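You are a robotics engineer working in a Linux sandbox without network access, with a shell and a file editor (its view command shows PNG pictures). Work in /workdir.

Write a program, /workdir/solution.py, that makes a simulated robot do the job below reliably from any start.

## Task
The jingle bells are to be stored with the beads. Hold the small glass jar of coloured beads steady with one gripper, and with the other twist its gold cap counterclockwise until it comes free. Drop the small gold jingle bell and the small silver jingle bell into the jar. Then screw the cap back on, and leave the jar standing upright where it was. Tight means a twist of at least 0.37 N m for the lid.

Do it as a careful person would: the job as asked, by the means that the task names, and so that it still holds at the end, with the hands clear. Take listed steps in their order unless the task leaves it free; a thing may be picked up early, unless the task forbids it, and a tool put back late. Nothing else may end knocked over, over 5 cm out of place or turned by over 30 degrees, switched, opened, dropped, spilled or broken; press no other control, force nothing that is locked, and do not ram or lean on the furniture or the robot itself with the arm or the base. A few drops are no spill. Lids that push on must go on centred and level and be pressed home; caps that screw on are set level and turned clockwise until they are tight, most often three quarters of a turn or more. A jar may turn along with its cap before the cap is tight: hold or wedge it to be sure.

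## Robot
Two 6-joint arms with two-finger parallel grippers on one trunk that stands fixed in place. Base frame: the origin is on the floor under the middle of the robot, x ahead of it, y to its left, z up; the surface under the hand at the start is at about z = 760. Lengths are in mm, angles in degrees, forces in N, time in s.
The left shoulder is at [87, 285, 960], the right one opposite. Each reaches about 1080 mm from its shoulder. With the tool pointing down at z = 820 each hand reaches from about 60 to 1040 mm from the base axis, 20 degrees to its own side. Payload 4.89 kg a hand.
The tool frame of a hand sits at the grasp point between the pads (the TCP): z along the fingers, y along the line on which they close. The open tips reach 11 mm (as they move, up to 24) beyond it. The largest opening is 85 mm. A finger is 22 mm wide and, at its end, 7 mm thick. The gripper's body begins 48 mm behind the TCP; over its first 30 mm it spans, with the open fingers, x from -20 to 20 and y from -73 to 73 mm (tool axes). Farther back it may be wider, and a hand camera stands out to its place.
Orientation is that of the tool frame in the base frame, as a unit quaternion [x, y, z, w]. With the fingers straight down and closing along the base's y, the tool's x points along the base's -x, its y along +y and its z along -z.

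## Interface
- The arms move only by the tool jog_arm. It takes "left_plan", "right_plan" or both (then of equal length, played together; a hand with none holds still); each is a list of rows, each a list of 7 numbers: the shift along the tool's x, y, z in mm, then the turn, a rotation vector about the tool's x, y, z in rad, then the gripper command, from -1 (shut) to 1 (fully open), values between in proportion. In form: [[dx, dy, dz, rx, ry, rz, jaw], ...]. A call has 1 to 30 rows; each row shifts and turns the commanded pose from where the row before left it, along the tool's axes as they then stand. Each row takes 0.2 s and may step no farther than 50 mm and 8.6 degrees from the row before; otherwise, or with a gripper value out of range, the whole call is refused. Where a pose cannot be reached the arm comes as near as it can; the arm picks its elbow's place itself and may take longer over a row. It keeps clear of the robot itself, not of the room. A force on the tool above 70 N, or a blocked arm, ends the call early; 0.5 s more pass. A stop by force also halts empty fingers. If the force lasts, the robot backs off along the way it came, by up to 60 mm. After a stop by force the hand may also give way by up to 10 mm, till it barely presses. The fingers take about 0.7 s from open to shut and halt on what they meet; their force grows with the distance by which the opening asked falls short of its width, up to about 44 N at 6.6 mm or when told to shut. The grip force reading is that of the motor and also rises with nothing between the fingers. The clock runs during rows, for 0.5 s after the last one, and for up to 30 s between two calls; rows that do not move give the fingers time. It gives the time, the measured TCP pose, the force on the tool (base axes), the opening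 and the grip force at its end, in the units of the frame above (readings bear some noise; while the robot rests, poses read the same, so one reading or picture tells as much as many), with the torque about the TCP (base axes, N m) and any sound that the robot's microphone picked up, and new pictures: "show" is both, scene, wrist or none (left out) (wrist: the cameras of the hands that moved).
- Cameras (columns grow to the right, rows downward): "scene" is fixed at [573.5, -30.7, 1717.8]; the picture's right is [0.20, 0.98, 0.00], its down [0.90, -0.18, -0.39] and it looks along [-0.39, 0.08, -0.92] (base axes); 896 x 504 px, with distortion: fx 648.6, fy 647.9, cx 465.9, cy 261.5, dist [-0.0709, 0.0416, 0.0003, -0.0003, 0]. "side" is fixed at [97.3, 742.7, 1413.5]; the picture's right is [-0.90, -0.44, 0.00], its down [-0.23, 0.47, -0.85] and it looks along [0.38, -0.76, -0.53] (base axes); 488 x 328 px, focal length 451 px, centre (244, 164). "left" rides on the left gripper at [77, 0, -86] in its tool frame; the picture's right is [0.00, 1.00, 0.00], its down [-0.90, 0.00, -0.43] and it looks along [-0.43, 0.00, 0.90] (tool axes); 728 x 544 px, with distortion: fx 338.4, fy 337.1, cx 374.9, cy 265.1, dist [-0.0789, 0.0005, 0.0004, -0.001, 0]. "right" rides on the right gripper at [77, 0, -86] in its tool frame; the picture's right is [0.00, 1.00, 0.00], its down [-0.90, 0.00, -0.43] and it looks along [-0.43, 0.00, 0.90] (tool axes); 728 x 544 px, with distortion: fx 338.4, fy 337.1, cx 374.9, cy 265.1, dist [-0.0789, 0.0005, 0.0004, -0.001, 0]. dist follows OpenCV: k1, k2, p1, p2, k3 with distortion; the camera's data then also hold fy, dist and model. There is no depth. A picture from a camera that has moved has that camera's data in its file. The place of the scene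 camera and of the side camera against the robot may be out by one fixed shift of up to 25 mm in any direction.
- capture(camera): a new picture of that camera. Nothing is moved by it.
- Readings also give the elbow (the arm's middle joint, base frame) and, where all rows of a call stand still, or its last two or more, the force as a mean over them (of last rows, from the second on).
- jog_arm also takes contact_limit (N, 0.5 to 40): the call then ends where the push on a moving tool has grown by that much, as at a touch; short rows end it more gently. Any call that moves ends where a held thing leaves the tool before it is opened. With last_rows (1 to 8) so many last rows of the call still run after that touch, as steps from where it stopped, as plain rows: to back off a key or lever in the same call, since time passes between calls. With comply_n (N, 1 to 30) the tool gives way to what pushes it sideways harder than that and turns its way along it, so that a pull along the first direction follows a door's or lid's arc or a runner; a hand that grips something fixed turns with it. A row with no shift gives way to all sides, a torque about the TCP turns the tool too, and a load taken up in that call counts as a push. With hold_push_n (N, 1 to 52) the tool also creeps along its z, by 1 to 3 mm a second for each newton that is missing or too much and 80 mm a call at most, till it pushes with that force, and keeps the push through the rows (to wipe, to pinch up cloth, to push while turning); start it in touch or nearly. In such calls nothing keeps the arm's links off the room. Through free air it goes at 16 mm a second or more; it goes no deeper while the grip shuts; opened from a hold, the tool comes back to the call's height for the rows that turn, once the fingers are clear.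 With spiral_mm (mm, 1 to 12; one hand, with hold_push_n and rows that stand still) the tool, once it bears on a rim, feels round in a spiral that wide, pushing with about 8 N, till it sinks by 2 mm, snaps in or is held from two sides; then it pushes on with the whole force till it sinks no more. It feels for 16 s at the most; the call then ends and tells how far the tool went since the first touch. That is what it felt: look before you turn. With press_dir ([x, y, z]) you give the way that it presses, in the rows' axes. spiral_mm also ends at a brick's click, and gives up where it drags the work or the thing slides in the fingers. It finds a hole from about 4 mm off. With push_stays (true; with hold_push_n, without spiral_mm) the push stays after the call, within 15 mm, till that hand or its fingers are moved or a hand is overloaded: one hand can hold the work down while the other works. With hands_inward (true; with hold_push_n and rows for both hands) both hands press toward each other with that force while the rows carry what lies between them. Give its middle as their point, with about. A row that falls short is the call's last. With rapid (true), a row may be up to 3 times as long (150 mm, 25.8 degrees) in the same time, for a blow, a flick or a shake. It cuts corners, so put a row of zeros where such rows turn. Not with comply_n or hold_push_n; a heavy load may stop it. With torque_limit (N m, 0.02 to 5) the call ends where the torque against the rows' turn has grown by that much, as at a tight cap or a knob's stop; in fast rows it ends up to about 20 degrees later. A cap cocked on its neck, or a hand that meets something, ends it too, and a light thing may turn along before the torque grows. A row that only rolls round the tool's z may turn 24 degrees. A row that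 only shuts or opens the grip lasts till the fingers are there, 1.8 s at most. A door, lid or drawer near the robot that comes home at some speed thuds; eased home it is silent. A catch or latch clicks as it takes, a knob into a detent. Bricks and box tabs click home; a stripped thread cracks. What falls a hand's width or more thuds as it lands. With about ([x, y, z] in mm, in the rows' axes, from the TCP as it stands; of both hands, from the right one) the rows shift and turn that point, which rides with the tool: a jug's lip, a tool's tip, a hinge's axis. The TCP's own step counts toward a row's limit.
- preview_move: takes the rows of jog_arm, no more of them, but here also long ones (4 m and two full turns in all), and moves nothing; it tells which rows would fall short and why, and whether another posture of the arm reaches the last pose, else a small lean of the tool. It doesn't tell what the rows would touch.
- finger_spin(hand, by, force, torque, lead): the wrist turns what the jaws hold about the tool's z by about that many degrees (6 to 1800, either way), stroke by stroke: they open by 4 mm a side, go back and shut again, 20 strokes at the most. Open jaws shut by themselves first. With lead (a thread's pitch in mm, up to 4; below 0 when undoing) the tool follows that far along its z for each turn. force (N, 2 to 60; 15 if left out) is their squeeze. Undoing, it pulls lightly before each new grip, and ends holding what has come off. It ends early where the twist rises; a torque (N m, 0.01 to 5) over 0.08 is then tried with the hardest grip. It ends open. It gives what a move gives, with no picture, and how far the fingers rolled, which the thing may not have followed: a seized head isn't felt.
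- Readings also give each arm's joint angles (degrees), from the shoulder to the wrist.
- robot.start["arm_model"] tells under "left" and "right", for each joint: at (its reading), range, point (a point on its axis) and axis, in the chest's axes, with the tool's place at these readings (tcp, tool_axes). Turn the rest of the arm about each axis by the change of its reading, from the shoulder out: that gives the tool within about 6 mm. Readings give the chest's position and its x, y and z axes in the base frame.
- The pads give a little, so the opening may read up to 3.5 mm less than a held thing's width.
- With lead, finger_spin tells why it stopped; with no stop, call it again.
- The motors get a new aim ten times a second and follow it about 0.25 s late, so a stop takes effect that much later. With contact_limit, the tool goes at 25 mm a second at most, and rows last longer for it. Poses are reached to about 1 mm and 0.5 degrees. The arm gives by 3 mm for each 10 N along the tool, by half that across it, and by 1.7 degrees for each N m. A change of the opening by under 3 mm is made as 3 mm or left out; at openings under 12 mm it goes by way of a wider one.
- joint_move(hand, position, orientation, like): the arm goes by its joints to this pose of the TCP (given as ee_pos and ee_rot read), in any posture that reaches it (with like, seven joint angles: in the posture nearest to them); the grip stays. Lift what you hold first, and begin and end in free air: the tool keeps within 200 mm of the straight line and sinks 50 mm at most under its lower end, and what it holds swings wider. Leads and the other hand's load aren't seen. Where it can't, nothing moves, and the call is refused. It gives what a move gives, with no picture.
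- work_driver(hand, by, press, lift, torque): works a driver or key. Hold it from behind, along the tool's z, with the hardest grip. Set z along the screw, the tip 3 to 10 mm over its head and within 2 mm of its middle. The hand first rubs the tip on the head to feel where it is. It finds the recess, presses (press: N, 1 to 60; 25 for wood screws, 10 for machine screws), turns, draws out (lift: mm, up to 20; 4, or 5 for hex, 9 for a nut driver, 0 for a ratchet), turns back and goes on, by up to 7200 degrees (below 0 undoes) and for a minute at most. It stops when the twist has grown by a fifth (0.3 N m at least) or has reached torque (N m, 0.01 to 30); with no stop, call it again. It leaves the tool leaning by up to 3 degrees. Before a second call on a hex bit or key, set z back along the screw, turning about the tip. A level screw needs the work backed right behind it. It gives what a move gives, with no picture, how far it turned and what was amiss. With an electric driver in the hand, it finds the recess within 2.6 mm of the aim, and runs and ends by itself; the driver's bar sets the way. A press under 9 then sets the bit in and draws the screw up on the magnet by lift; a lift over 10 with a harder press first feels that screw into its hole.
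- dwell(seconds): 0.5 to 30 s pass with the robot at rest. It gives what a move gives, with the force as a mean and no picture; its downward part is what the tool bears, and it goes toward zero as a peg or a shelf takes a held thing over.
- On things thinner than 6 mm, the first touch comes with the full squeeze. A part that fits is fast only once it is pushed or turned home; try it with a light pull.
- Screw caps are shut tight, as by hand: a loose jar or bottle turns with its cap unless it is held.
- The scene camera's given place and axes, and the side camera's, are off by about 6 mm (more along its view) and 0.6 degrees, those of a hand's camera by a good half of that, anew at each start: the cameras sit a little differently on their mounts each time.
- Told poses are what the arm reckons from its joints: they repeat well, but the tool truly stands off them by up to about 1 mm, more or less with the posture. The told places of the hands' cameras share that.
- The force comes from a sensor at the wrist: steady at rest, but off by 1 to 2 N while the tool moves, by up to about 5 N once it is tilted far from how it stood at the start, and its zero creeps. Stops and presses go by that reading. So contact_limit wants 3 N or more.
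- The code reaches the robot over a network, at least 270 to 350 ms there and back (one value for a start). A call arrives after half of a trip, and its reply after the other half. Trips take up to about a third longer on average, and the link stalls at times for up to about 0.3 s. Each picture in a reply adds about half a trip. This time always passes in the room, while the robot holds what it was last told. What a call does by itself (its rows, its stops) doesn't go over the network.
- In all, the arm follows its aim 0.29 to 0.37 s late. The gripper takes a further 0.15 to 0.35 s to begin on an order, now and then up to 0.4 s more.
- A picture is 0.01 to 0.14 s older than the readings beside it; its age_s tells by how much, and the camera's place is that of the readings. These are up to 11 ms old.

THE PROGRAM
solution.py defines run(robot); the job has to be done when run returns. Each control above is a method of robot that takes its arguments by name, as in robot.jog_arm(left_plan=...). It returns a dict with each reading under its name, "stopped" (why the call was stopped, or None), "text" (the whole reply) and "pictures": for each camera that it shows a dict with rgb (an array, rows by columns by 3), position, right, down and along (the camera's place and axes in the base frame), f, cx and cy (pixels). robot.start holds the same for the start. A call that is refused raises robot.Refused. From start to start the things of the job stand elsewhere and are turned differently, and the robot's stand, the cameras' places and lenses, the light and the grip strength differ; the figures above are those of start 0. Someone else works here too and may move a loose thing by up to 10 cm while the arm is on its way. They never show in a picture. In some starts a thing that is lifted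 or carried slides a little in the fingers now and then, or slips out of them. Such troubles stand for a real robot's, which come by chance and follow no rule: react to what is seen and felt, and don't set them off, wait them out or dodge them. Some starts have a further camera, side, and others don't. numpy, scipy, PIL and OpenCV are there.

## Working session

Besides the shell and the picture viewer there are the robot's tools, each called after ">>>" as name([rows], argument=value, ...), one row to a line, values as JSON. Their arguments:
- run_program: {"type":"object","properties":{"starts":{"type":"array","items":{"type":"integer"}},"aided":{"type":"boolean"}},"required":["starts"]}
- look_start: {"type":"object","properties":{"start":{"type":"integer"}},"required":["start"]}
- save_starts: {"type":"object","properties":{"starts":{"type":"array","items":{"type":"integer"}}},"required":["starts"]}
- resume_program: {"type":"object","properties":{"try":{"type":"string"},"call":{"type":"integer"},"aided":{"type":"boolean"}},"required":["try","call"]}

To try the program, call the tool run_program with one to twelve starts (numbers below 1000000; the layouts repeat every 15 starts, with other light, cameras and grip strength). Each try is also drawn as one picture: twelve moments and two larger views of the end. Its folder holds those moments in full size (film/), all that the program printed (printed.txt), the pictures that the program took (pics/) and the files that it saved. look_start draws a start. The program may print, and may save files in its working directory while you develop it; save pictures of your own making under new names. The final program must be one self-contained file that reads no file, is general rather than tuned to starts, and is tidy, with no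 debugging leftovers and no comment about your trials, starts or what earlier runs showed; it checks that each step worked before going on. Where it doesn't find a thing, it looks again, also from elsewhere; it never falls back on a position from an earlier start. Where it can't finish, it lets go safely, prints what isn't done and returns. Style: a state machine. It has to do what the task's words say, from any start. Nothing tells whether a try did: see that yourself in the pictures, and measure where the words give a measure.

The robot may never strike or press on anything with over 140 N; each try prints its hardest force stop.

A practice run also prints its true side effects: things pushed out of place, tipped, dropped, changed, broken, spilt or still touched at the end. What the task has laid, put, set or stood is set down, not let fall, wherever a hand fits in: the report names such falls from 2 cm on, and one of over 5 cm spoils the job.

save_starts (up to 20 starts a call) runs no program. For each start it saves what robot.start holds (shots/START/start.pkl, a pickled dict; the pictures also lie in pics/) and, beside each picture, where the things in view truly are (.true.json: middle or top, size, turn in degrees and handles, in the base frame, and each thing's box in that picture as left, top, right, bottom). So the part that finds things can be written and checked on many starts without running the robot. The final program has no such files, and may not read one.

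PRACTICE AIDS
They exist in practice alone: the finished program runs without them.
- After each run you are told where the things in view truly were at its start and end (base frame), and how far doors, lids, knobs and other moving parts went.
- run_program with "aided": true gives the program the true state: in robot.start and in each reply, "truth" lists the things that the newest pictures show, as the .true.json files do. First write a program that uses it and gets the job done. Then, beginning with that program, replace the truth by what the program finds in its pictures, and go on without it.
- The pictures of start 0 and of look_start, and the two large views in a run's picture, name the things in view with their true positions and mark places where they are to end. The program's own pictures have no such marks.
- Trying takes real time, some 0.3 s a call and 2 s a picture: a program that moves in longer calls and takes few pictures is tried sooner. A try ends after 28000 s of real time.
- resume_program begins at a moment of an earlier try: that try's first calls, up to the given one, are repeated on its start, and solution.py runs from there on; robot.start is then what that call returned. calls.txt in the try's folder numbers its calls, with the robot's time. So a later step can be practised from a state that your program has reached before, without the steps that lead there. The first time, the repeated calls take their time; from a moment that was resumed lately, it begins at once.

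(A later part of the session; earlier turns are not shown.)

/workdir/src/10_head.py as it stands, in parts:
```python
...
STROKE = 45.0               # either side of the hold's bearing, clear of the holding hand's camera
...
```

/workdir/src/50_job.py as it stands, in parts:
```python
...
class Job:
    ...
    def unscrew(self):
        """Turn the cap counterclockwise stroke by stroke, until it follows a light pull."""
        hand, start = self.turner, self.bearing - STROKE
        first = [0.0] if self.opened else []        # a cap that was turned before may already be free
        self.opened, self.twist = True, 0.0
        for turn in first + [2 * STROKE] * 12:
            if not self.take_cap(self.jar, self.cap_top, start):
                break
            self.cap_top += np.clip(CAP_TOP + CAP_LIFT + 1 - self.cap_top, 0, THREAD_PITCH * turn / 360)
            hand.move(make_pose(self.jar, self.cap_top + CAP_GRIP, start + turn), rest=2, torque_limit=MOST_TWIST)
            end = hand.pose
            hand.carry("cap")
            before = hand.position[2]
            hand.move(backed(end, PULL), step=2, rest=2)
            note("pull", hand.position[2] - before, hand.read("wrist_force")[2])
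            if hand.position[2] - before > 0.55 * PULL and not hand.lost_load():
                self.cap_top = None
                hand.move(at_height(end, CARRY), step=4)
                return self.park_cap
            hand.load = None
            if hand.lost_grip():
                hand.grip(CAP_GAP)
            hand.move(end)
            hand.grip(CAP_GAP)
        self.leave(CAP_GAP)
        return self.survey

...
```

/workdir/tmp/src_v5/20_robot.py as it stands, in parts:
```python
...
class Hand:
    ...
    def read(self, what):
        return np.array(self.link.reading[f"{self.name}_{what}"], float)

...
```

```bash
cd /workdir; grep -n "pull" -B4 -A1 runs/015_start60/log.txt | head -50 | cut -c1-300; echo; grep -c "torque grew" runs/0{14,15,16,17,18,19,20}_*/log.txt | tr '\n' ' '
```

```text
runs/014_start45/log.txt:0 runs/014_start46/log.txt:1 runs/014_start47/log.txt:1 runs/014_start48/log.txt:0 runs/014_start49/log.txt:1 runs/014_start50/log.txt:0 runs/014_start51/log.txt:1 runs/014_start52/log.txt:1 runs/014_start53/log.txt:1 runs/014_start54/log.txt:1 runs/014_start55/log.txt:1 runs/014_start56/log.txt:0 runs/015_start45/log.txt:1 runs/015_start48/log.txt:1 runs/015_start50/log.txt:1 runs/015_start56/log.txt:1 runs/015_start57/log.txt:1 runs/015_start58/log.txt:1 runs/015_start59/log.txt:1 runs/015_start60/log.txt:1 runs/015_start62/log.txt:1 runs/015_start65/log.txt:1 runs/016_start66/log.txt:1 runs/016_start67/log.txt:1 runs/016_start68/log.txt:1 runs/016_start69/log.txt:1 runs/016_start70/log.txt:1 runs/016_start71/log.txt:1 runs/016_start72/log.txt:1 runs/016_start73/log.txt:1 runs/016_start74/log.txt:1 runs/016_start76/log.txt:2 runs/017_start0/log.txt:1 runs/017_start1/log.txt:0 runs/017_start12/log.txt:1 runs/017_start2/log.txt:0 runs/017_start6/log.txt:1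 runs/019_start0/log.txt:1 runs/019_start1/log.txt:1 runs/019_start10/log.txt:1 runs/019_start11/log.txt:1 runs/019_start12/log.txt:1 runs/019_start2/log.txt:1 runs/019_start3/log.txt:1 runs/019_start6/log.txt:1 runs/020_start0/log.txt:2 runs/020_start1/log.txt:1 runs/020_start10/log.txt:2 runs/020_start12/log.txt:1 runs/020_start4/log.txt:1 runs/020_start5/log.txt:0 runs/020_start7/log.txt:0 runs/020_start8/log.txt:1 grep: runs/018_*/log.txt: No such file or directory
```

```bash
cd /workdir; sed -n 28,75p runs/015_start60/log.txt | cut -c1-260; echo; grep -h "torque grew" runs/016_start76/log.txt runs/020_start0/log.txt runs/020_start10/log.txt | cut -c1-300
```

```text
== unscrew
 #27 61s r n11 [353.3, 60.8, 859.8] yaw 209.9 F [-0.5, 0.2, -0.1] T [-0.02, -0.06, 0.0] gap 66.4 
 #28 63s r n1 [353.3, 60.8, 860.1] yaw 209.9 F [-0.3, 0.0, 0.1] T [0.01, -0.02, -0.01] gap 50.4 
 #29 67s r n14 [353.4, 60.6, 860.9] yaw 300.0 F [1.5, 0.2, -0.2] T [-0.01, 0.02, -0.03] gap 50.4 
 #30 69s r n4 [353.9, 60.5, 861.8] yaw 300.0 F [1.9, 0.1, -6.4] T [0.0, 0.02, -0.02] gap 50.4 
 #31 70s r n1 [353.6, 60.7, 861.1] yaw 300.0 F [2.3, -0.4, -0.9] T [0.0, -0.02, -0.02] gap 50.4 
 #32 72s r n1 [353.9, 60.8, 861.1] yaw 300.0 F [0.4, -0.1, 0.0] T [0.04, 0.05, -0.01] gap 66.0 
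 #33 75s r n12 [352.9, 61.0, 861.1] yaw 210.0 F [0.2, 0.2, -0.3] T [-0.02, 0.04, -0.02] gap 66.0 
 #34 77s r n3 [353.9, 59.9, 861.3] yaw 210.1 F [0.0, 0.4, 0.2] T [-0.04, 0.03, 0.0] gap 66.0 
 #35 78s r n3 [352.8, 60.8, 860.3] yaw 210.1 F [0.0, 0.1, 0.3] T [0.0, 0.01, -0.01] gap 66.0 
 #36 80s r n3 [353.8, 59.6, 861.4] yaw 209.5 F [-0.1, 0.1, 0.0] T [-0.01, -0.01, -0.01] gap 66.0 
 #37 82s r n1 [353.4, 60.5, 861.9] yaw 209.5 F [-0.7, 0.6, -0.5] T [0.04, -0.01, -0.01] gap 50.8 
 #38 86s r n14 [353.3, 60.5, 862.9] yaw 299.5 F [1.2, 0.8, -0.8] T [-0.15, 0.22, -0.05] gap 50.8 
 #39 88s r n4 [353.6, 60.5, 863.5] yaw 299.5 F [1.8, 0.3, -6.7] T [0.07, -0.01, 0.01] gap 50.8 
 #40 89s r n1 [353.8, 60.6, 862.9] yaw 299.5 F [-0.6, -0.7, 0.3] T [0.03, 0.03, -0.02] gap 50.8 
 #41 91s r n1 [353.7, 60.6, 863.0] yaw 299.5 F [0.0, -0.1, -0.4] T [0.02, 0.0, -0.01] gap 66.4 
 #42 94s r n12 [353.5, 59.7, 862.7] yaw 209.5 F [-0.1, -0.2, -0.3] T [0.01, 0.0, -0.01] gap 66.4 
 #43 96s r n3 [353.6, 60.5, 861.9] yaw 210.2 F [-0.1, -0.1, -0.1] T [0.02, 0.0, 0.01] gap 66.4 
 #44 98s r n1 [353.4, 60.8, 862.2] yaw 210.3 F [-0.3, 0.2, -0.1] T [0.0, -0.02, 0.0] gap 50.4 
 #45 102s r n14 [354.0, 60.6, 863.4] yaw 299.9 F [0.1, 1.0, -0.1] T [-0.04, 0.02, -0.03] gap 50.4 
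 #46 104s r n4 [353.8, 60.5, 864.1] yaw 299.9 F [1.0, 0.4, -7.5] T [-0.06, -0.02, -0.02] gap 50.4 
 #47 105s r n1 [354.0, 60.6, 863.3] yaw 299.9 F [-0.6, -0.3, -0.4] T [-0.05, 0.02, -0.02] gap 50.4 
 #48 106s r n1 [354.0, 60.5, 863.3] yaw 299.8 F [0.0, 0.3, -0.2] T [-0.04, 0.01, -0.01] gap 66.0 
 #49 110s r n12 [353.6, 60.6, 863.5] yaw 210.0 F [0.1, 0.3, 0.0] T [-0.04, 0.02, -0.02] gap 66.0 
 #50 112s r n1 [353.6, 60.6, 863.8] yaw 210.1 F [-0.5, -0.5, 2.6] T [-0.02, -0.02, -0.02] gap 50.8 
 #51 116s r n14 [353.4, 60.9, 863.8] yaw 300.3 F [-0.2, -0.1, -0.2] T [0.03, -0.01, -0.01] gap 50.8 
 #52 117s r n4 [353.3, 60.7, 866.9] yaw 300.3 F [0.2, 0.2, -0.4] T [-0.03, 0.04, -0.01] gap 50.8 
   MOVED lid 0 [353.0, 61.0, 847.0] -> [353.0, 61.0, 850.0] tilt 0
 #53 119s r n5 [353.2, 60.6, 884.3] yaw 300.3 F [-0.5, 0.0, -0.4] T [0.0, -0.06, -0.01] gap 50.8 
   MOVED lid 0 [353.0, 61.0, 850.0] -> [353.0, 61.0, 868.0] tilt 0
== park_cap
  -> parking_pose [285.81, -56.47, 783.8, 300.0, 90.0]
 #54 122s r n10 [286.1, -55.9, 884.2] yaw 300.3 F [0.0, 0.3, -0.1] T [-0.03, 0.02, -0.02] gap 50.8 
   MOVED lid 0 [353.0, 61.0, 868.0] -> [286.0, -56.0, 867.0] tilt 0
 #55 127s r n18 [286.2, -55.5, 795.8] yaw 300.3 F [0.0, -0.1, 0.1] T [0.01, 0.01, 0.02] gap 50.8 
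   MOVED lid 0 [286.0, -56.0, 867.0] -> [286.0, -55.0, 779.0] tilt 0
 #56 130s r n16 [286.2, -55.3, 784.3] yaw 300.3 F [-0.2, 0.0, 0.2] T [-0.01, -0.03, -0.01] gap 50.8 stopped in row 11 (right hand): the force on the tool changed by as much as was asked; the commanded pose now lies on the row's line, as far along as the tool g
   MOVED lid 0 [286.0, -55.0, 779.0] -> [286.0, -55.0, 768.0] tilt 0
 #57 132s r n1 [286.2, -55.3, 784.3] yaw 300.3 F [-0.3, 0.2, -0.2] T [-0.02, -0.03, -0.01] gap 66.4 
 #58 133s r n4 [285.9, -56.2, 834.5] yaw 300.3 F [-0.2, 0.0, 0.2] T [0.01, -0.02, -0.03] gap 66.4 
  -> sight [285.14, -54.61]
 #60 136s l n1 [355.2, 66.2, 800.2] yaw 255.0 F [-1.2, -1.4, -0.4] T [0.08, -0.1, 0.12] gap 85.2 
 #61 138s l n8 [381.6, 166.0, 837.9] yaw 255.1 F [-1.3, -1.4, -1.3] T [-0.04, -0.09, 0.11] gap 85.2 
 #62 144s l n21 [399.6, 481.6, 1080.2] yaw 180.2 F [-1.2, -0.1, 0.2] T [0.02, -0.18, 0.0] gap 85.2 
== pick_bell
  -> bell_grasp [337.13, 204.74, 786.5, 180.0, 90.0]
 #63 149s r n22 [337.4, 203.9, 828.6] yaw 179.9 F [-0.2, -0.1, 0.8] T [0.02, -0.02, 0.01] gap 36.4 
  -> sight [337.13, 203.74]

 #140 310s r n18 [396.5, 153.0, 862.3] yaw 202.4 F [0.1, -0.6, 0.0] T [0.12, 0.14, -0.45] gap 50.5 stopped in row 17 (right hand): the torque grew by the amount asked; the commanded pose is now the measured one
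 #354 774s r n18 [394.9, 154.4, 860.9] yaw 205.0 F [0.1, -0.6, 0.2] T [0.08, 0.14, -0.37] gap 50.8 stopped in row 16 (right hand): the torque grew by the amount asked; the commanded pose is now the measured one
 #183 399s r n18 [352.6, 62.7, 859.9] yaw 226.9 F [-0.8, -0.3, 0.8] T [0.23, -0.01, -0.33] gap 50.4 stopped in row 16 (right hand): the torque grew by the amount asked; the commanded pose is now the measured one
 #318 684s r n18 [350.0, 62.2, 860.2] yaw 227.2 F [1.3, 0.2, 0.3] T [0.17, 0.09, -0.28] gap 50.4 stopped in row 16 (right hand): the torque grew by the amount asked; the commanded pose is now the measured one
 #238 530s r n18 [468.7, 157.0, 859.9] yaw 203.9 F [-0.8, -0.6, 0.4] T [0.15, -0.05, -0.4] gap 50.9 stopped in row 16 (right hand): the torque grew by the amount asked; the commanded pose is now the measured one
 #378 828s r n18 [468.6, 157.1, 860.7] yaw 203.9 F [-0.7, -0.9, 0.7] T [0.15, -0.04, -0.38] gap 49.9 stopped in row 16 (right hand): the torque grew by the amount asked; the commanded pose is now the measured one
```

```bash
cd /workdir; cat > solution.py <<'EOF'
import numpy as np
def show(tag, r):
    t = {x["name"]: x for x in r.get("truth", [])} if isinstance(r.get("truth"), list) else {}
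    lid = t.get("lid"); jar = t.get("bead jar")
    print(tag, r["right_ee_pos"], np.round(2*np.degrees(np.arcsin(-r["right_ee_rot"][0])), 1), "F", r["right_wrist_force"], "T", r["right_torque"],
          "LT", r["left_torque"], "gap", r["right_finger_gap"], (r.get("stopped") or "")[:50],
          lid and {k: lid[k] for k in lid if k in ("middle", "turned", "turn")}, jar and {k: jar[k] for k in jar if k in ("turned", "turn")})
def run(robot):
    show("start", robot.start)
    for i in range(14):
        r = robot.jog_arm(right_plan=[[0, 0, 0, 0, 0, -np.radians(2.5), -1]], torque_limit=0.9)
        show(str(i), r)
        if abs(r["right_torque"][2]) > 0.9:
            break
EOF
echo ok
```

```text
ok
```

>>> resume_program(try="022_start116", call=55, aided=true)

```text
start 116: the program ran to its end; ended at 131 s after 3 calls; force stops 0; side effects: bead jar is still touched; bead jar/cap is still touched; picture: runs/025_start116/film.png
truly, at the start (base frame, mm): bead jar middle [418.0, 203.0, 804.0], turned 165.0 degrees; jingle bell middle [291.0, 136.0, 770.0], turned -6.0 degrees; jingle bell middle [318.0, 49.0, 770.0], turned -73.0 degrees; lid middle [418.0, 203.0, 844.0], turned 165.0 degrees; bead bowl middle [667.0, 0.0, 783.0], turned 90.0 degrees; mini pom-pom middle [758.0, 15.0, 771.0], turned 105.0 degrees; mini pom-pom middle [766.0, 30.0, 771.0], turned 126.0 degrees; ornament stand middle [572.0, -180.0, 864.0], turned 90.0 degrees; mini pom-pom middle [776.0, 11.0, 771.0], turned 110.0 degrees; mini pom-pom middle [777.0, 44.0, 771.0], turned 152.0 degrees; mini pom-pom middle [783.0, 28.0, 771.0], turned 94.0 degrees; mini pom-pom middle [795.0, 41.0, 771.0], turned 148.0 degrees; coiling dowel middle [685.0, 230.0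, 765.0], turned 94.0 degrees; mini pom-pom middle [796.0, 16.0, 771.0], turned 133.0 degrees; pom-pom tray middle [790.0, 5.0, 771.0], turned 90.0 degrees; mini pom-pom middle [797.0, -12.0, 771.0], turned 127.0 degrees
truly, at the end (base frame, mm): bead jar middle [419.0, 202.0, 804.0], turned 167.0 degrees; jingle bell middle [291.0, 136.0, 770.0], turned -6.0 degrees; jingle bell middle [318.0, 49.0, 770.0], turned -73.0 degrees; lid middle [419.0, 202.0, 847.0], turned 80.0 degrees; pipe cleaner middle [603.0, 278.0, 763.0]; pipe cleaner middle [632.0, 277.0, 763.0]; coiling dowel middle [685.0, 230.0, 765.0], turned 94.0 degrees; bead bowl middle [667.0, 0.0, 783.0], turned 90.0 degrees; wooden base middle [770.0, 190.0, 765.0], turned 90.0 degrees; mini pom-pom middle [766.0, 30.0, 771.0], turned 126.0 degrees; mini pom-pom middle [758.0, 15.0, 771.0], turned 105.0 degrees; mini pom-pom middle [777.0, 44.0, 771.0], turned 152.0 degrees; mini pom-pom middle [783.0, 28.0, 771.0], turned 94.0 degrees; mini pom-pom middle [776.0, 11.0, 771.0], turned 110.0 degrees; mini pom-pom middle [795.0, 41.0, 771.0], turned 148.0 degrees; ornament stand middle [572.0, -180.0, 864.0], turned 90.0 degrees
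start [418.0, 202.3, 862.9] 7.5 F [-0.2, -0.6, -0.1] T [0.07, -0.06, 0.0] LT [-0.26, 0.53, -0.85] gap 50.7  {} {}
0 [418.0, 202.3, 863.0] 9.6 F [-0.1, -0.3, -0.2] T [0.06, -0.05, -0.05] LT [-0.24, 0.5, -0.82] gap 50.7  {} {}
1 [418.1, 202.1, 863.0] 11.2 F [0.6, -0.8, 0.2] T [0.07, 0.02, -0.53] LT [-0.26, 0.49, -0.38] gap 50.7  {} {}
2 [418.8, 202.4, 863.3] 12.9 F [0.1, -2.3, 0.1] T [0.05, 0.04, -1.19] LT [-0.28, 0.49, 0.29] gap 50.7  {} {}
```

```bash
cd /workdir; cat > solution.py <<'EOF'
import numpy as np
def show(tag, r):
    print(tag, r["right_ee_pos"], np.round(2*np.degrees(np.arcsin(-r["right_ee_rot"][0])), 1), "F", r["right_wrist_force"], "T", r["right_torque"],
          "gap", r["right_finger_gap"], (r.get("stopped") or "")[:70])
def turn(robot, deg, dz, jaw, **kw):
    n = int(np.ceil(abs(deg) / 7.5))
    return robot.jog_arm(right_plan=[[0, 0, -dz / n, 0, 0, -np.radians(deg / n), jaw]] * n + [[0, 0, 0, 0, 0, 0, jaw]] * 2, **kw)
def run(robot):
    show("start", robot.start)
    show("60", turn(robot, 60, 0.67, -1, torque_limit=1.3))
    show("open", robot.jog_arm(right_plan=[[0, 0, 0, 0, 0, 0, 0.55]]))
    show("back", turn(robot, -60, 0, 0.55))
    show("shut", robot.jog_arm(right_plan=[[0, 0, 0, 0, 0, 0, -1]]))
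    show("90", turn(robot, 90, 0.8, -1, torque_limit=1.3))
    show("pull", robot.jog_arm(right_plan=[[0, 0, -2, 0, 0, 0, -1]] * 3 + [[0, 0, 0, 0, 0, 0, -1]] * 2))
EOF
echo ok
```

```text
ok
```

>>> resume_program(try="022_start116", call=49)

```text
start 116: the program ran to its end; ended at 128 s after 6 calls; force stops 0; side effects: bead jar is still touched; bead jar/cap is still touched; picture: runs/026_start116/film.png
truly, at the start (base frame, mm): bead jar middle [418.0, 203.0, 804.0], turned 165.0 degrees; jingle bell middle [291.0, 136.0, 770.0], turned -6.0 degrees; jingle bell middle [318.0, 49.0, 770.0], turned -73.0 degrees; lid middle [418.0, 203.0, 844.0], turned 165.0 degrees; bead bowl middle [667.0, 0.0, 783.0], turned 90.0 degrees; mini pom-pom middle [758.0, 15.0, 771.0], turned 105.0 degrees; mini pom-pom middle [766.0, 30.0, 771.0], turned 126.0 degrees; ornament stand middle [572.0, -180.0, 864.0], turned 90.0 degrees; mini pom-pom middle [776.0, 11.0, 771.0], turned 110.0 degrees; mini pom-pom middle [777.0, 44.0, 771.0], turned 152.0 degrees; mini pom-pom middle [783.0, 28.0, 771.0], turned 94.0 degrees; mini pom-pom middle [795.0, 41.0, 771.0], turned 148.0 degrees; coiling dowel middle [685.0, 230.0, 765.0], turned 94.0 degrees; mini pom-pom middle [796.0, 16.0, 771.0], turned 133.0 degrees; pom-pom tray middle [790.0, 5.0, 771.0], turned 90.0 degrees; mini pom-pom middle [797.0, -12.0, 771.0], turned 127.0 degrees
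truly, at the end (base frame, mm): bead jar middle [418.0, 202.0, 804.0], turned 165.0 degrees; jingle bell middle [291.0, 136.0, 770.0], turned -6.0 degrees; jingle bell middle [318.0, 49.0, 770.0], turned -73.0 degrees; lid middle [418.0, 203.0, 854.0], turned 135.0 degrees; pipe cleaner middle [603.0, 278.0, 763.0]; pipe cleaner middle [632.0, 277.0, 763.0]; coiling dowel middle [685.0, 230.0, 765.0], turned 94.0 degrees; bead bowl middle [667.0, 0.0, 783.0], turned 90.0 degrees; wooden base middle [770.0, 190.0, 765.0], turned 90.0 degrees; mini pom-pom middle [766.0, 30.0, 771.0], turned 126.0 degrees; mini pom-pom middle [758.0, 15.0, 771.0], turned 105.0 degrees; mini pom-pom middle [777.0, 44.0, 771.0], turned 152.0 degrees; mini pom-pom middle [783.0, 28.0, 771.0], turned 94.0 degrees; mini pom-pom middle [776.0, 11.0, 771.0], turned 110.0 degrees; mini pom-pom middle [795.0, 41.0, 771.0], turned 148.0 degrees; ornament stand middle [572.0, -180.0, 864.0], turned 90.0 degrees
start [418.5, 202.3, 861.3] 7.6 F [-0.3, -0.2, -0.3] T [0.03, -0.05, 0.01] gap 49.9 
60 [418.2, 202.3, 862.3] 67.4 F [1.6, -2.2, -0.3] T [-0.02, -0.03, -0.02] gap 49.9 
open [418.2, 202.2, 862.3] 67.4 F [-0.6, -0.1, 0.2] T [0.02, -0.08, -0.01] gap 66.0 
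back [417.9, 202.2, 862.5] 7.5 F [0.2, -0.3, -0.1] T [0.04, 0.04, -0.01] gap 66.0 
shut [418.0, 202.1, 862.6] 7.5 F [0.3, -0.4, -0.4] T [0.05, 0.04, -0.01] gap 50.7 
90 [418.3, 202.2, 863.7] -97.5 F [1.1, -2.8, 0.5] T [0.05, -0.07, -0.01] gap 50.7 
pull [417.9, 202.4, 869.4] -97.5 F [-0.3, -0.7, -0.2] T [0.09, -0.05, -0.02] gap 50.7
```

```bash
cd /workdir; cp tmp/final_v1.py solution.py; sed -n 560,900p src/50_job.py
```

```text
    def find_standing_cap(self):
        """A cap on its edge may have rolled; follow it."""
        self.choose_turner(self.cap, leaning=True)
        self.turner.asked_gap = OPEN
        self.cap = self.hover(find_caps_on_edge, self.cap, lambda xy: backed(self.cap_grasps(xy)[0], 70))
        return self.survey if self.cap is None else self.tip_cap

    def tip_cap(self):
        """Give a fallen cap a quarter turn: from its back onto its edge, or from there onto a face."""
        hand, posture = self.turner, self.cap_posture
        hand.asked_gap = OPEN
        xy, yaw = self.tipping_place()
        for grasp in self.cap_grasps(self.cap):
            hand.travel(backed(grasp, 50), self.posts())
            if not hand.move(grasp, step=5, contact_limit=5) and hand.close_on("cap"):
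                break
            self.leave(OPEN)
        else:
            return self.survey
        hand.carry("cap")
        self.cap, self.cap_posture = None, ON_EDGE if posture == FLAT else FLAT
        hand.move(at_height(grasp, grasp[2] + 20), step=10)
        height = max(self.cap_posture[0], CAP_HEIGHT)       # held askew, a flat cap meets the table sooner
        if not hand.lost_load() and self.set_down(at_middle(xy, height, posture[1], yaw, TIP_TILTS[1])):
            self.cap = xy
            return self.next_step()
        if hand.lost_load():
            return self.recover_load
        self.put_back()
        return self.survey

    def pick_bell(self):
        """Take the next bell off the table with the fingertips."""
        self.choose_turner(self.bells[self.bell])
        hand, kind = self.turner, self.bell
        hand.asked_gap = BELL_GAP

        def pose_over(xy):
            self.bells[kind] = xy
            return backed(self.bell_grasp(xy), LOOK - BELL_GRIP)

        seen = self.hover(partial(find_bells, kind=kind), self.bells[kind], pose_over)
        if seen is None:
            return self.survey
        grasp = backed(hand.pose, BELL_GRIP - LOOK) + np.r_[seen - self.bells[kind], 0, 0, 0]
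        self.bells[kind] = seen
        hand.move(backed(grasp, 35), grasp, step=5, contact_limit=6)
        if not hand.close_on("bell"):
            self.failed_grasps.append(grasp)
            self.leave(BELL_GAP)
            return self.survey
        hand.carry("bell")
        self.bells[kind] = None
        hand.move(backed(grasp, 27), step=10)
        return self.drop_bell

    def drop_bell(self):
        """Carry the bell over the open jar and let it fall in from just above the rim."""
        hand = self.turner
        yaw = float(np.clip(hand.pose[3], 135, 225))

        def pose_over(xy):
            self.jar = xy
            return make_pose(toward(xy, yaw, -10), RING_HEIGHT + LOOK, yaw)

        seen = None if hand.lost_load() else self.hover(find_open_jars, self.jar, pose_over)
        if seen is not None and not hand.lost_load():
            self.jar = seen
            hand.move(make_pose(seen, RIM + 39, yaw), make_pose(seen, RIM + 27, yaw), step=5, contact_limit=4)
        if hand.lost_load():
            return self.recover_load
        if seen is None or hand.pose[2] > RIM + 30:
            self.put_back()
            return self.survey
        hand.load = None
        hand.grip(BELL_GAP)
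        hand.move(at_height(hand.pose, RING_HEIGHT + LOOK))
        return self.check_bell

    def check_bell(self):
        """The bell is stored if the jar still stands under the hand and the bell doesn't lie beside it."""
        view = self.turner.look()
        _, share = fit_ring(view, np.r_[self.jar, RING_HEIGHT], reach=8.0)
        strays = [place for place, sure in find_bells(view, self.jar - STRAY, self.jar + STRAY, self.bell)
                  if sure > 0.6 and apart(view.onto_plane(place, TABLE + 35), self.jar) > JAR_RADIUS]
        if share < 0.4 or strays:
            return self.survey
        del self.bells[self.bell]
        return self.next_step()

    def measure_neck(self):
        """Find the middle of the open neck before the cap hides it."""
        self.choose_turner(self.cap)
        ring = self.pinpoint("jar", find_open_jars, fit_ring, self.jar, RING_HEIGHT, height_known=False)
        if ring is None:
            return self.survey
        self.jar = ring[:2]
        return self.fetch_cap

    def fetch_cap(self):
        """Take the cap off the table by its very middle."""
        hand = self.turner
        top = self.pinpoint("cap", find_laid_caps, fit_cap, self.cap, TABLE + CAP_HEIGHT, height_known=True)
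        if top is None:
            return self.survey
        self.cap = top[:2]
        if not self.take_cap(self.cap, top[2], hand.pose[3]):
            self.leave(CAP_GAP)
            return self.survey
        self.cap, self.cap_marks = None, self.cap_in_fingers(hand.look())
        hand.carry("cap")
        hand.move(backed(hand.pose, 12), step=6)
        return self.set_cap

    def set_cap(self):
        """Lower the cap over the neck; where it lands on the rim, lift it and try a little to the side."""
        hand, on_rim = self.turner, ON_RIM + CAP_GRIP
        yaw = float(np.clip(hand.pose[3], 135, 225))
        if not hand.lost_load():
            hand.travel(make_pose(self.jar, CARRY, yaw), self.posts())
        if hand.lost_load():
            return self.recover_load
        view = hand.look()
        ring, share = fit_ring(view, np.r_[self.jar, RING_HEIGHT], arc=60)
        note("set_cap", ring[:2] - self.jar, share, self.cap_slide(view))
        if share < 0.4 or apart(ring, self.jar) > 4:
            seen = self.hover(find_open_jars, self.jar, lambda xy: make_pose(toward(xy, yaw, -45), CARRY + 15, yaw))
            self.jar = self.jar if seen is None else seen
            return self.park_cap
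        if self.cap_slide(view) > 2:
            return self.park_cap
        for xy in rings(self.jar, (0.0, 1), (1.3, 6), (2.4, 11)):
            pose = make_pose(xy, on_rim + 2.5, yaw)
            hand.move(at_height(hand.pose, max(hand.pose[2], pose[2])), pose, step=5, rest=1)
            hand.settle(pose)
            if not hand.lost_load():
                hand.move(at_height(pose, CAP_TOP + CAP_GRIP - 1), step=1.0, contact_limit=4)
            if hand.lost_load():
                return self.recover_load
            if hand.position[2] < on_rim - 4:
                slide = self.cap_slide(hand.look())
                note("seated", slide, hand.position[2])
                if slide > 4:
                    break
                self.cap_top = CAP_TOP + CAP_LIFT
                self.leave(CAP_GAP)
                return self.check_cap
        hand.move(at_height(pose, CARRY), step=5)
        return self.park_cap

    def check_cap(self):
        """A cap that is to be turned has to sit low and level; one that lies on the rim is lifted off."""
        self.withdraw(self.holder)
        hand, find = self.turner, partial(find_jars, top=self.cap_top)
        top = self.pinpoint("jar", find, fit_cap, self.jar, self.cap_top, height_known=False)
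        note("check_cap", None if top is None else top - np.r_[self.jar, CAP_TOP])
        if top is None:
            return self.survey
        self.jar, self.cap_top = top[:2], top[2]
        if self.cap_top < CAP_TOP + CAP_LIFT + 2.5:
            self.cap_top = min(self.cap_top, CAP_TOP + CAP_LIFT)
            return self.hold_jar
        if not self.take_cap(self.jar, self.cap_top, hand.pose[3]):
            self.leave(CAP_GAP)
            return self.check_cap
        self.cap_top, self.cap_posture = None, FLAT
        hand.carry("cap")
        hand.move(at_height(hand.pose, CARRY), step=4)
        return self.park_cap

    def tighten(self):
        """Turn the cap clockwise under a light push until the twist rises, then on in small steps."""
        hand, start, end = self.turner, self.bearing + STROKE, self.bearing - STROKE
        snug, twist = False, 0.0
        for _ in range(10):
            if not self.take_cap(self.jar, self.cap_top, start):
                self.leave(CAP_GAP)
                return self.survey
            if snug:
                idle = hand.read("torque")[2]
                while twist < FIRM and hand.pose[3] > end:
                    hand.move(hand.pose - [0, 0, 0, 3, 0], rest=2)
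                    twist = max(twist, hand.read("torque")[2] - idle)
                break
            snug = hand.move(make_pose(hand.pose, hand.pose[2], end), turn=5, hold_push_n=5, torque_limit=0.3)
            self.cap_top = max(CAP_TOP, self.cap_top - THREAD_PITCH * (start - hand.pose[3]) / 360)
            hand.grip(CAP_GAP)
            hand.take_measured_pose()
        self.leave(CAP_GAP)
        self.twist = twist
        return self.check_tight

    def check_tight(self):
        """A cap that is still high, by its turns and by its look, is cocked; that or a slack one comes off again."""
        yaws = self.bearing + STROKE, self.bearing - STROKE
        top = self.measure(fit_cap, self.jar, CAP_TOP + 1, yaws, height_known=False)
        note("check_tight", self.twist, self.cap_top - CAP_TOP, None if top is None else top[2] - CAP_TOP)
        if top is not None:
            self.jar, self.cap_top = top[:2], (self.cap_top + top[2]) / 2
        return self.finish if self.twist > TIGHT + 0.06 and self.cap_top < CAP_TOP + 2.2 else self.unscrew

    def finish(self):
        """Let go, and see that the jar stands where it was held."""
        self.withdraw(self.turner)
        self.release_jar()
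        seen = self.sight(self.holder, partial(find_jars, top=CAP_TOP), self.jar)
        self.withdraw(self.holder)
        if seen is None:
            self.look_over()


def run(robot):
    Job(robot).run()
```

```bash
cd /workdir; cat src/10_head.py; cat build.sh
```

```text
"""Store two jingle bells in a screw-capped jar of beads.

One hand holds the jar from the side while the other unscrews the cap. That hand lays the cap
on the table, drops the bells in and sets the cap back on; then the jar is held again and the
cap is screwed tight. Everything is found with the hand cameras.

Lengths are in mm, angles in degrees, forces in N and torques in N m. A hand's pose is
(x, y, z, yaw, tilt): the fingers point `tilt` below the horizontal toward the bearing `yaw`
and close along a level line; at a tilt of 90 they point down, the camera on the `yaw` side.
"""
from collections import Counter
from functools import partial

import cv2
import numpy as np
from scipy.ndimage import gaussian_filter1d
from scipy.sparse.csgraph import connected_components
from scipy.spatial.distance import cdist
from scipy.spatial.transform import Rotation

# The things of the job.
TABLE = 760.0
WORK_AREA = (170.0, -560.0), (860.0, 640.0)
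JAR_RADIUS = 30.0
RIM = TABLE + 88.0
RING_RADIUS, RING_HEIGHT = 23.75, TABLE + 72.0      # the gold ring at the foot of the neck
CAP_RADIUS, CAP_HEIGHT = 25.0, 13.8                 # to the rounded edge of its top
CAP_TOP = TABLE + 90.0                              # screwed down
CAP_LIFT = 3.5                                      # how much higher it sits before the thread takes
ON_RIM = RIM + CAP_HEIGHT                           # its top where it has missed the neck
THREAD_PITCH = 4.0
BELL_RADIUS = 8.0
BELL_HEIGHT = TABLE + BELL_RADIUS
WIDTHS = {"jar": (52, 65), "cap": (45, 55), "bell": (10, 22)}       # as the fingers read them

# How they are handled.
OPEN, SHUT = 85.0, 0.0
HOLD_TILT, HOLD_HEIGHT, HOLD_SETBACK = 20.0, TABLE + 38.0, 4.0
STAND_OFF = 110.0           # where the holding hand begins its way in
STROKE = 45.0               # either side of the hold's bearing, clear of the holding hand's camera
CAP_GAP, BELL_GAP = 66.0, 36.0
CAP_GRIP = 10.0             # TCP above the cap's top
FINGERTIP = 24.0            # TCP above the tips of the shut fingers
BELL_GRIP = 18.5            # TCP above the bell's middle
LOOK = 60.0                 # TCP above a thing while it is measured
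SIGHT_BASE = 95.0           # level distance from the camera to the edge that is measured
STRAY = 130.0               # how far from its last place a thing is looked for
CARRY = RIM + 36.0          # TCP height at which the fingers and their load clear the jar
HIGH = TABLE + 320.0        # and that at which the hands look the table over and rest
TIGHT, FIRM = 0.37, 0.60    # the twist asked for, and the one aimed at
MOST_TWIST = 1.3            # beyond which the jar would turn in the holding hand
PULL = 6.0                  # by which the hand draws on the cap to feel whether it is free
TIP_TILTS = 115.0, 25.0     # between which a fallen cap is given a quarter turn
FLAT = 7.0, 19.0            # a fallen cap's posture: the height of its middle, and how far
ON_EDGE = 25.5, 12.0        # beyond the TCP that middle is gripped

# Planning and seeing.
LINK_MARGIN = 40.0          # room that the robot keeps round its links
OVERLAP = 18.0              # by which the padded shapes of hand and clutter may meet at a grasp
NO_POSTS = np.zeros((0, 4))
MOST_VISITS = 14            # to one state
MOST_SETBACKS = 3           # after each of which the hands let go and the table is looked over anew
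MAP_PITCH = 3.0
BLANK = 0.022               # contrast under which a picture shows nothing


class Stuck(Exception):
    """The job can't go on."""
#!/bin/bash
# build.sh [dev]: final file, or with the logging wrapper
cd /workdir
if [ "$1" = dev ]; then cat src/10_head.py src/20_robot.py src/30_view.py src/50_job.py src/90_spy.py $2 > solution.py
else cat src/10_head.py src/20_robot.py src/30_view.py src/50_job.py | grep -v '^ *note(' > solution.py; fi
python3 -c "compile(open('solution.py').read(),'s','exec')"
```

```bash
cd /workdir; python3 - <<'EOF'
p='src/50_job.py'
s=open(p).read()
old='''        """Turn the cap counterclockwise stroke by stroke, until it follows a light pull."""
        hand, start = self.turner, self.bearing - STROKE
        first = [0.0] if self.opened else []        # a cap that was turned before may already be free
        self.opened, self.twist = True, 0.0
        for turn in first + [2 * STROKE] * 12:
'''
new='''        """Turn the cap counterclockwise stroke by stroke, until it follows a light pull.

        A half stroke comes first, so that the end of a thread of whole quarter turns is passed in mid-stroke.
        """
        hand, start = self.turner, self.bearing - STROKE
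        first = [0.0] if self.opened else []        # a cap that was turned before may already be free
        self.opened, self.twist = True, 0.0
        for turn in first + [STROKE] + [2 * STROKE] * 12:
'''
assert old in s
open(p,'w').write(s.replace(old,new))
EOF
./build.sh dev; cat chk.py | head -60
```

```text
"""compact digest of dev logs: things that jumped, pecks, stops"""
import sys,re,glob,numpy as np
for run in sys.argv[1:]:
    L=open(run+'/log.txt').read().split('\n'); st=''; out=[]; known={}
    for l in L:
        if l.startswith('== '): st=l[3:]
        n=[float(x) for x in re.findall(r'-?\d+\.?\d*',l.split(' ',4)[-1] if l.startswith('  ->') else '')]
        if l.startswith('  -> take_stock'):
            n=[float(x) for x in re.findall(r'-?\d+\.\d*',l)]; pts=[np.array(n[i:i+2]) for i in range(0,len(n),2)]
            out.append('stock'+str([p.round().astype(int).tolist() for p in pts]).replace(' ',''))
        if l.startswith('  -> parking_pose') and n: pts.append(np.array(n[:2]))
        if l.startswith('  -> sight'):
            if not n: out.append(st+':NONE'); continue
            d=min(np.linalg.norm(p-n[:2]) for p in pts)
            if d>5.5: out.append('%s:jump%.0f'%(st,d)); pts.append(np.array(n[:2]))
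        if l.startswith(' #') and 'stopped' in l and st not in('set_cap','park_cap','tighten'): out.append(st+':STOP '+l[l.index('stopped'):][:70])
        if 'out of reach' in l: out.append(st+':SHORT')
        if re.search('sound|thud|click|heard',l): out.append(st+':'+l[l.index('gap')+8:][:60])
    print(run.split('/')[-1],' '.join(out))
```

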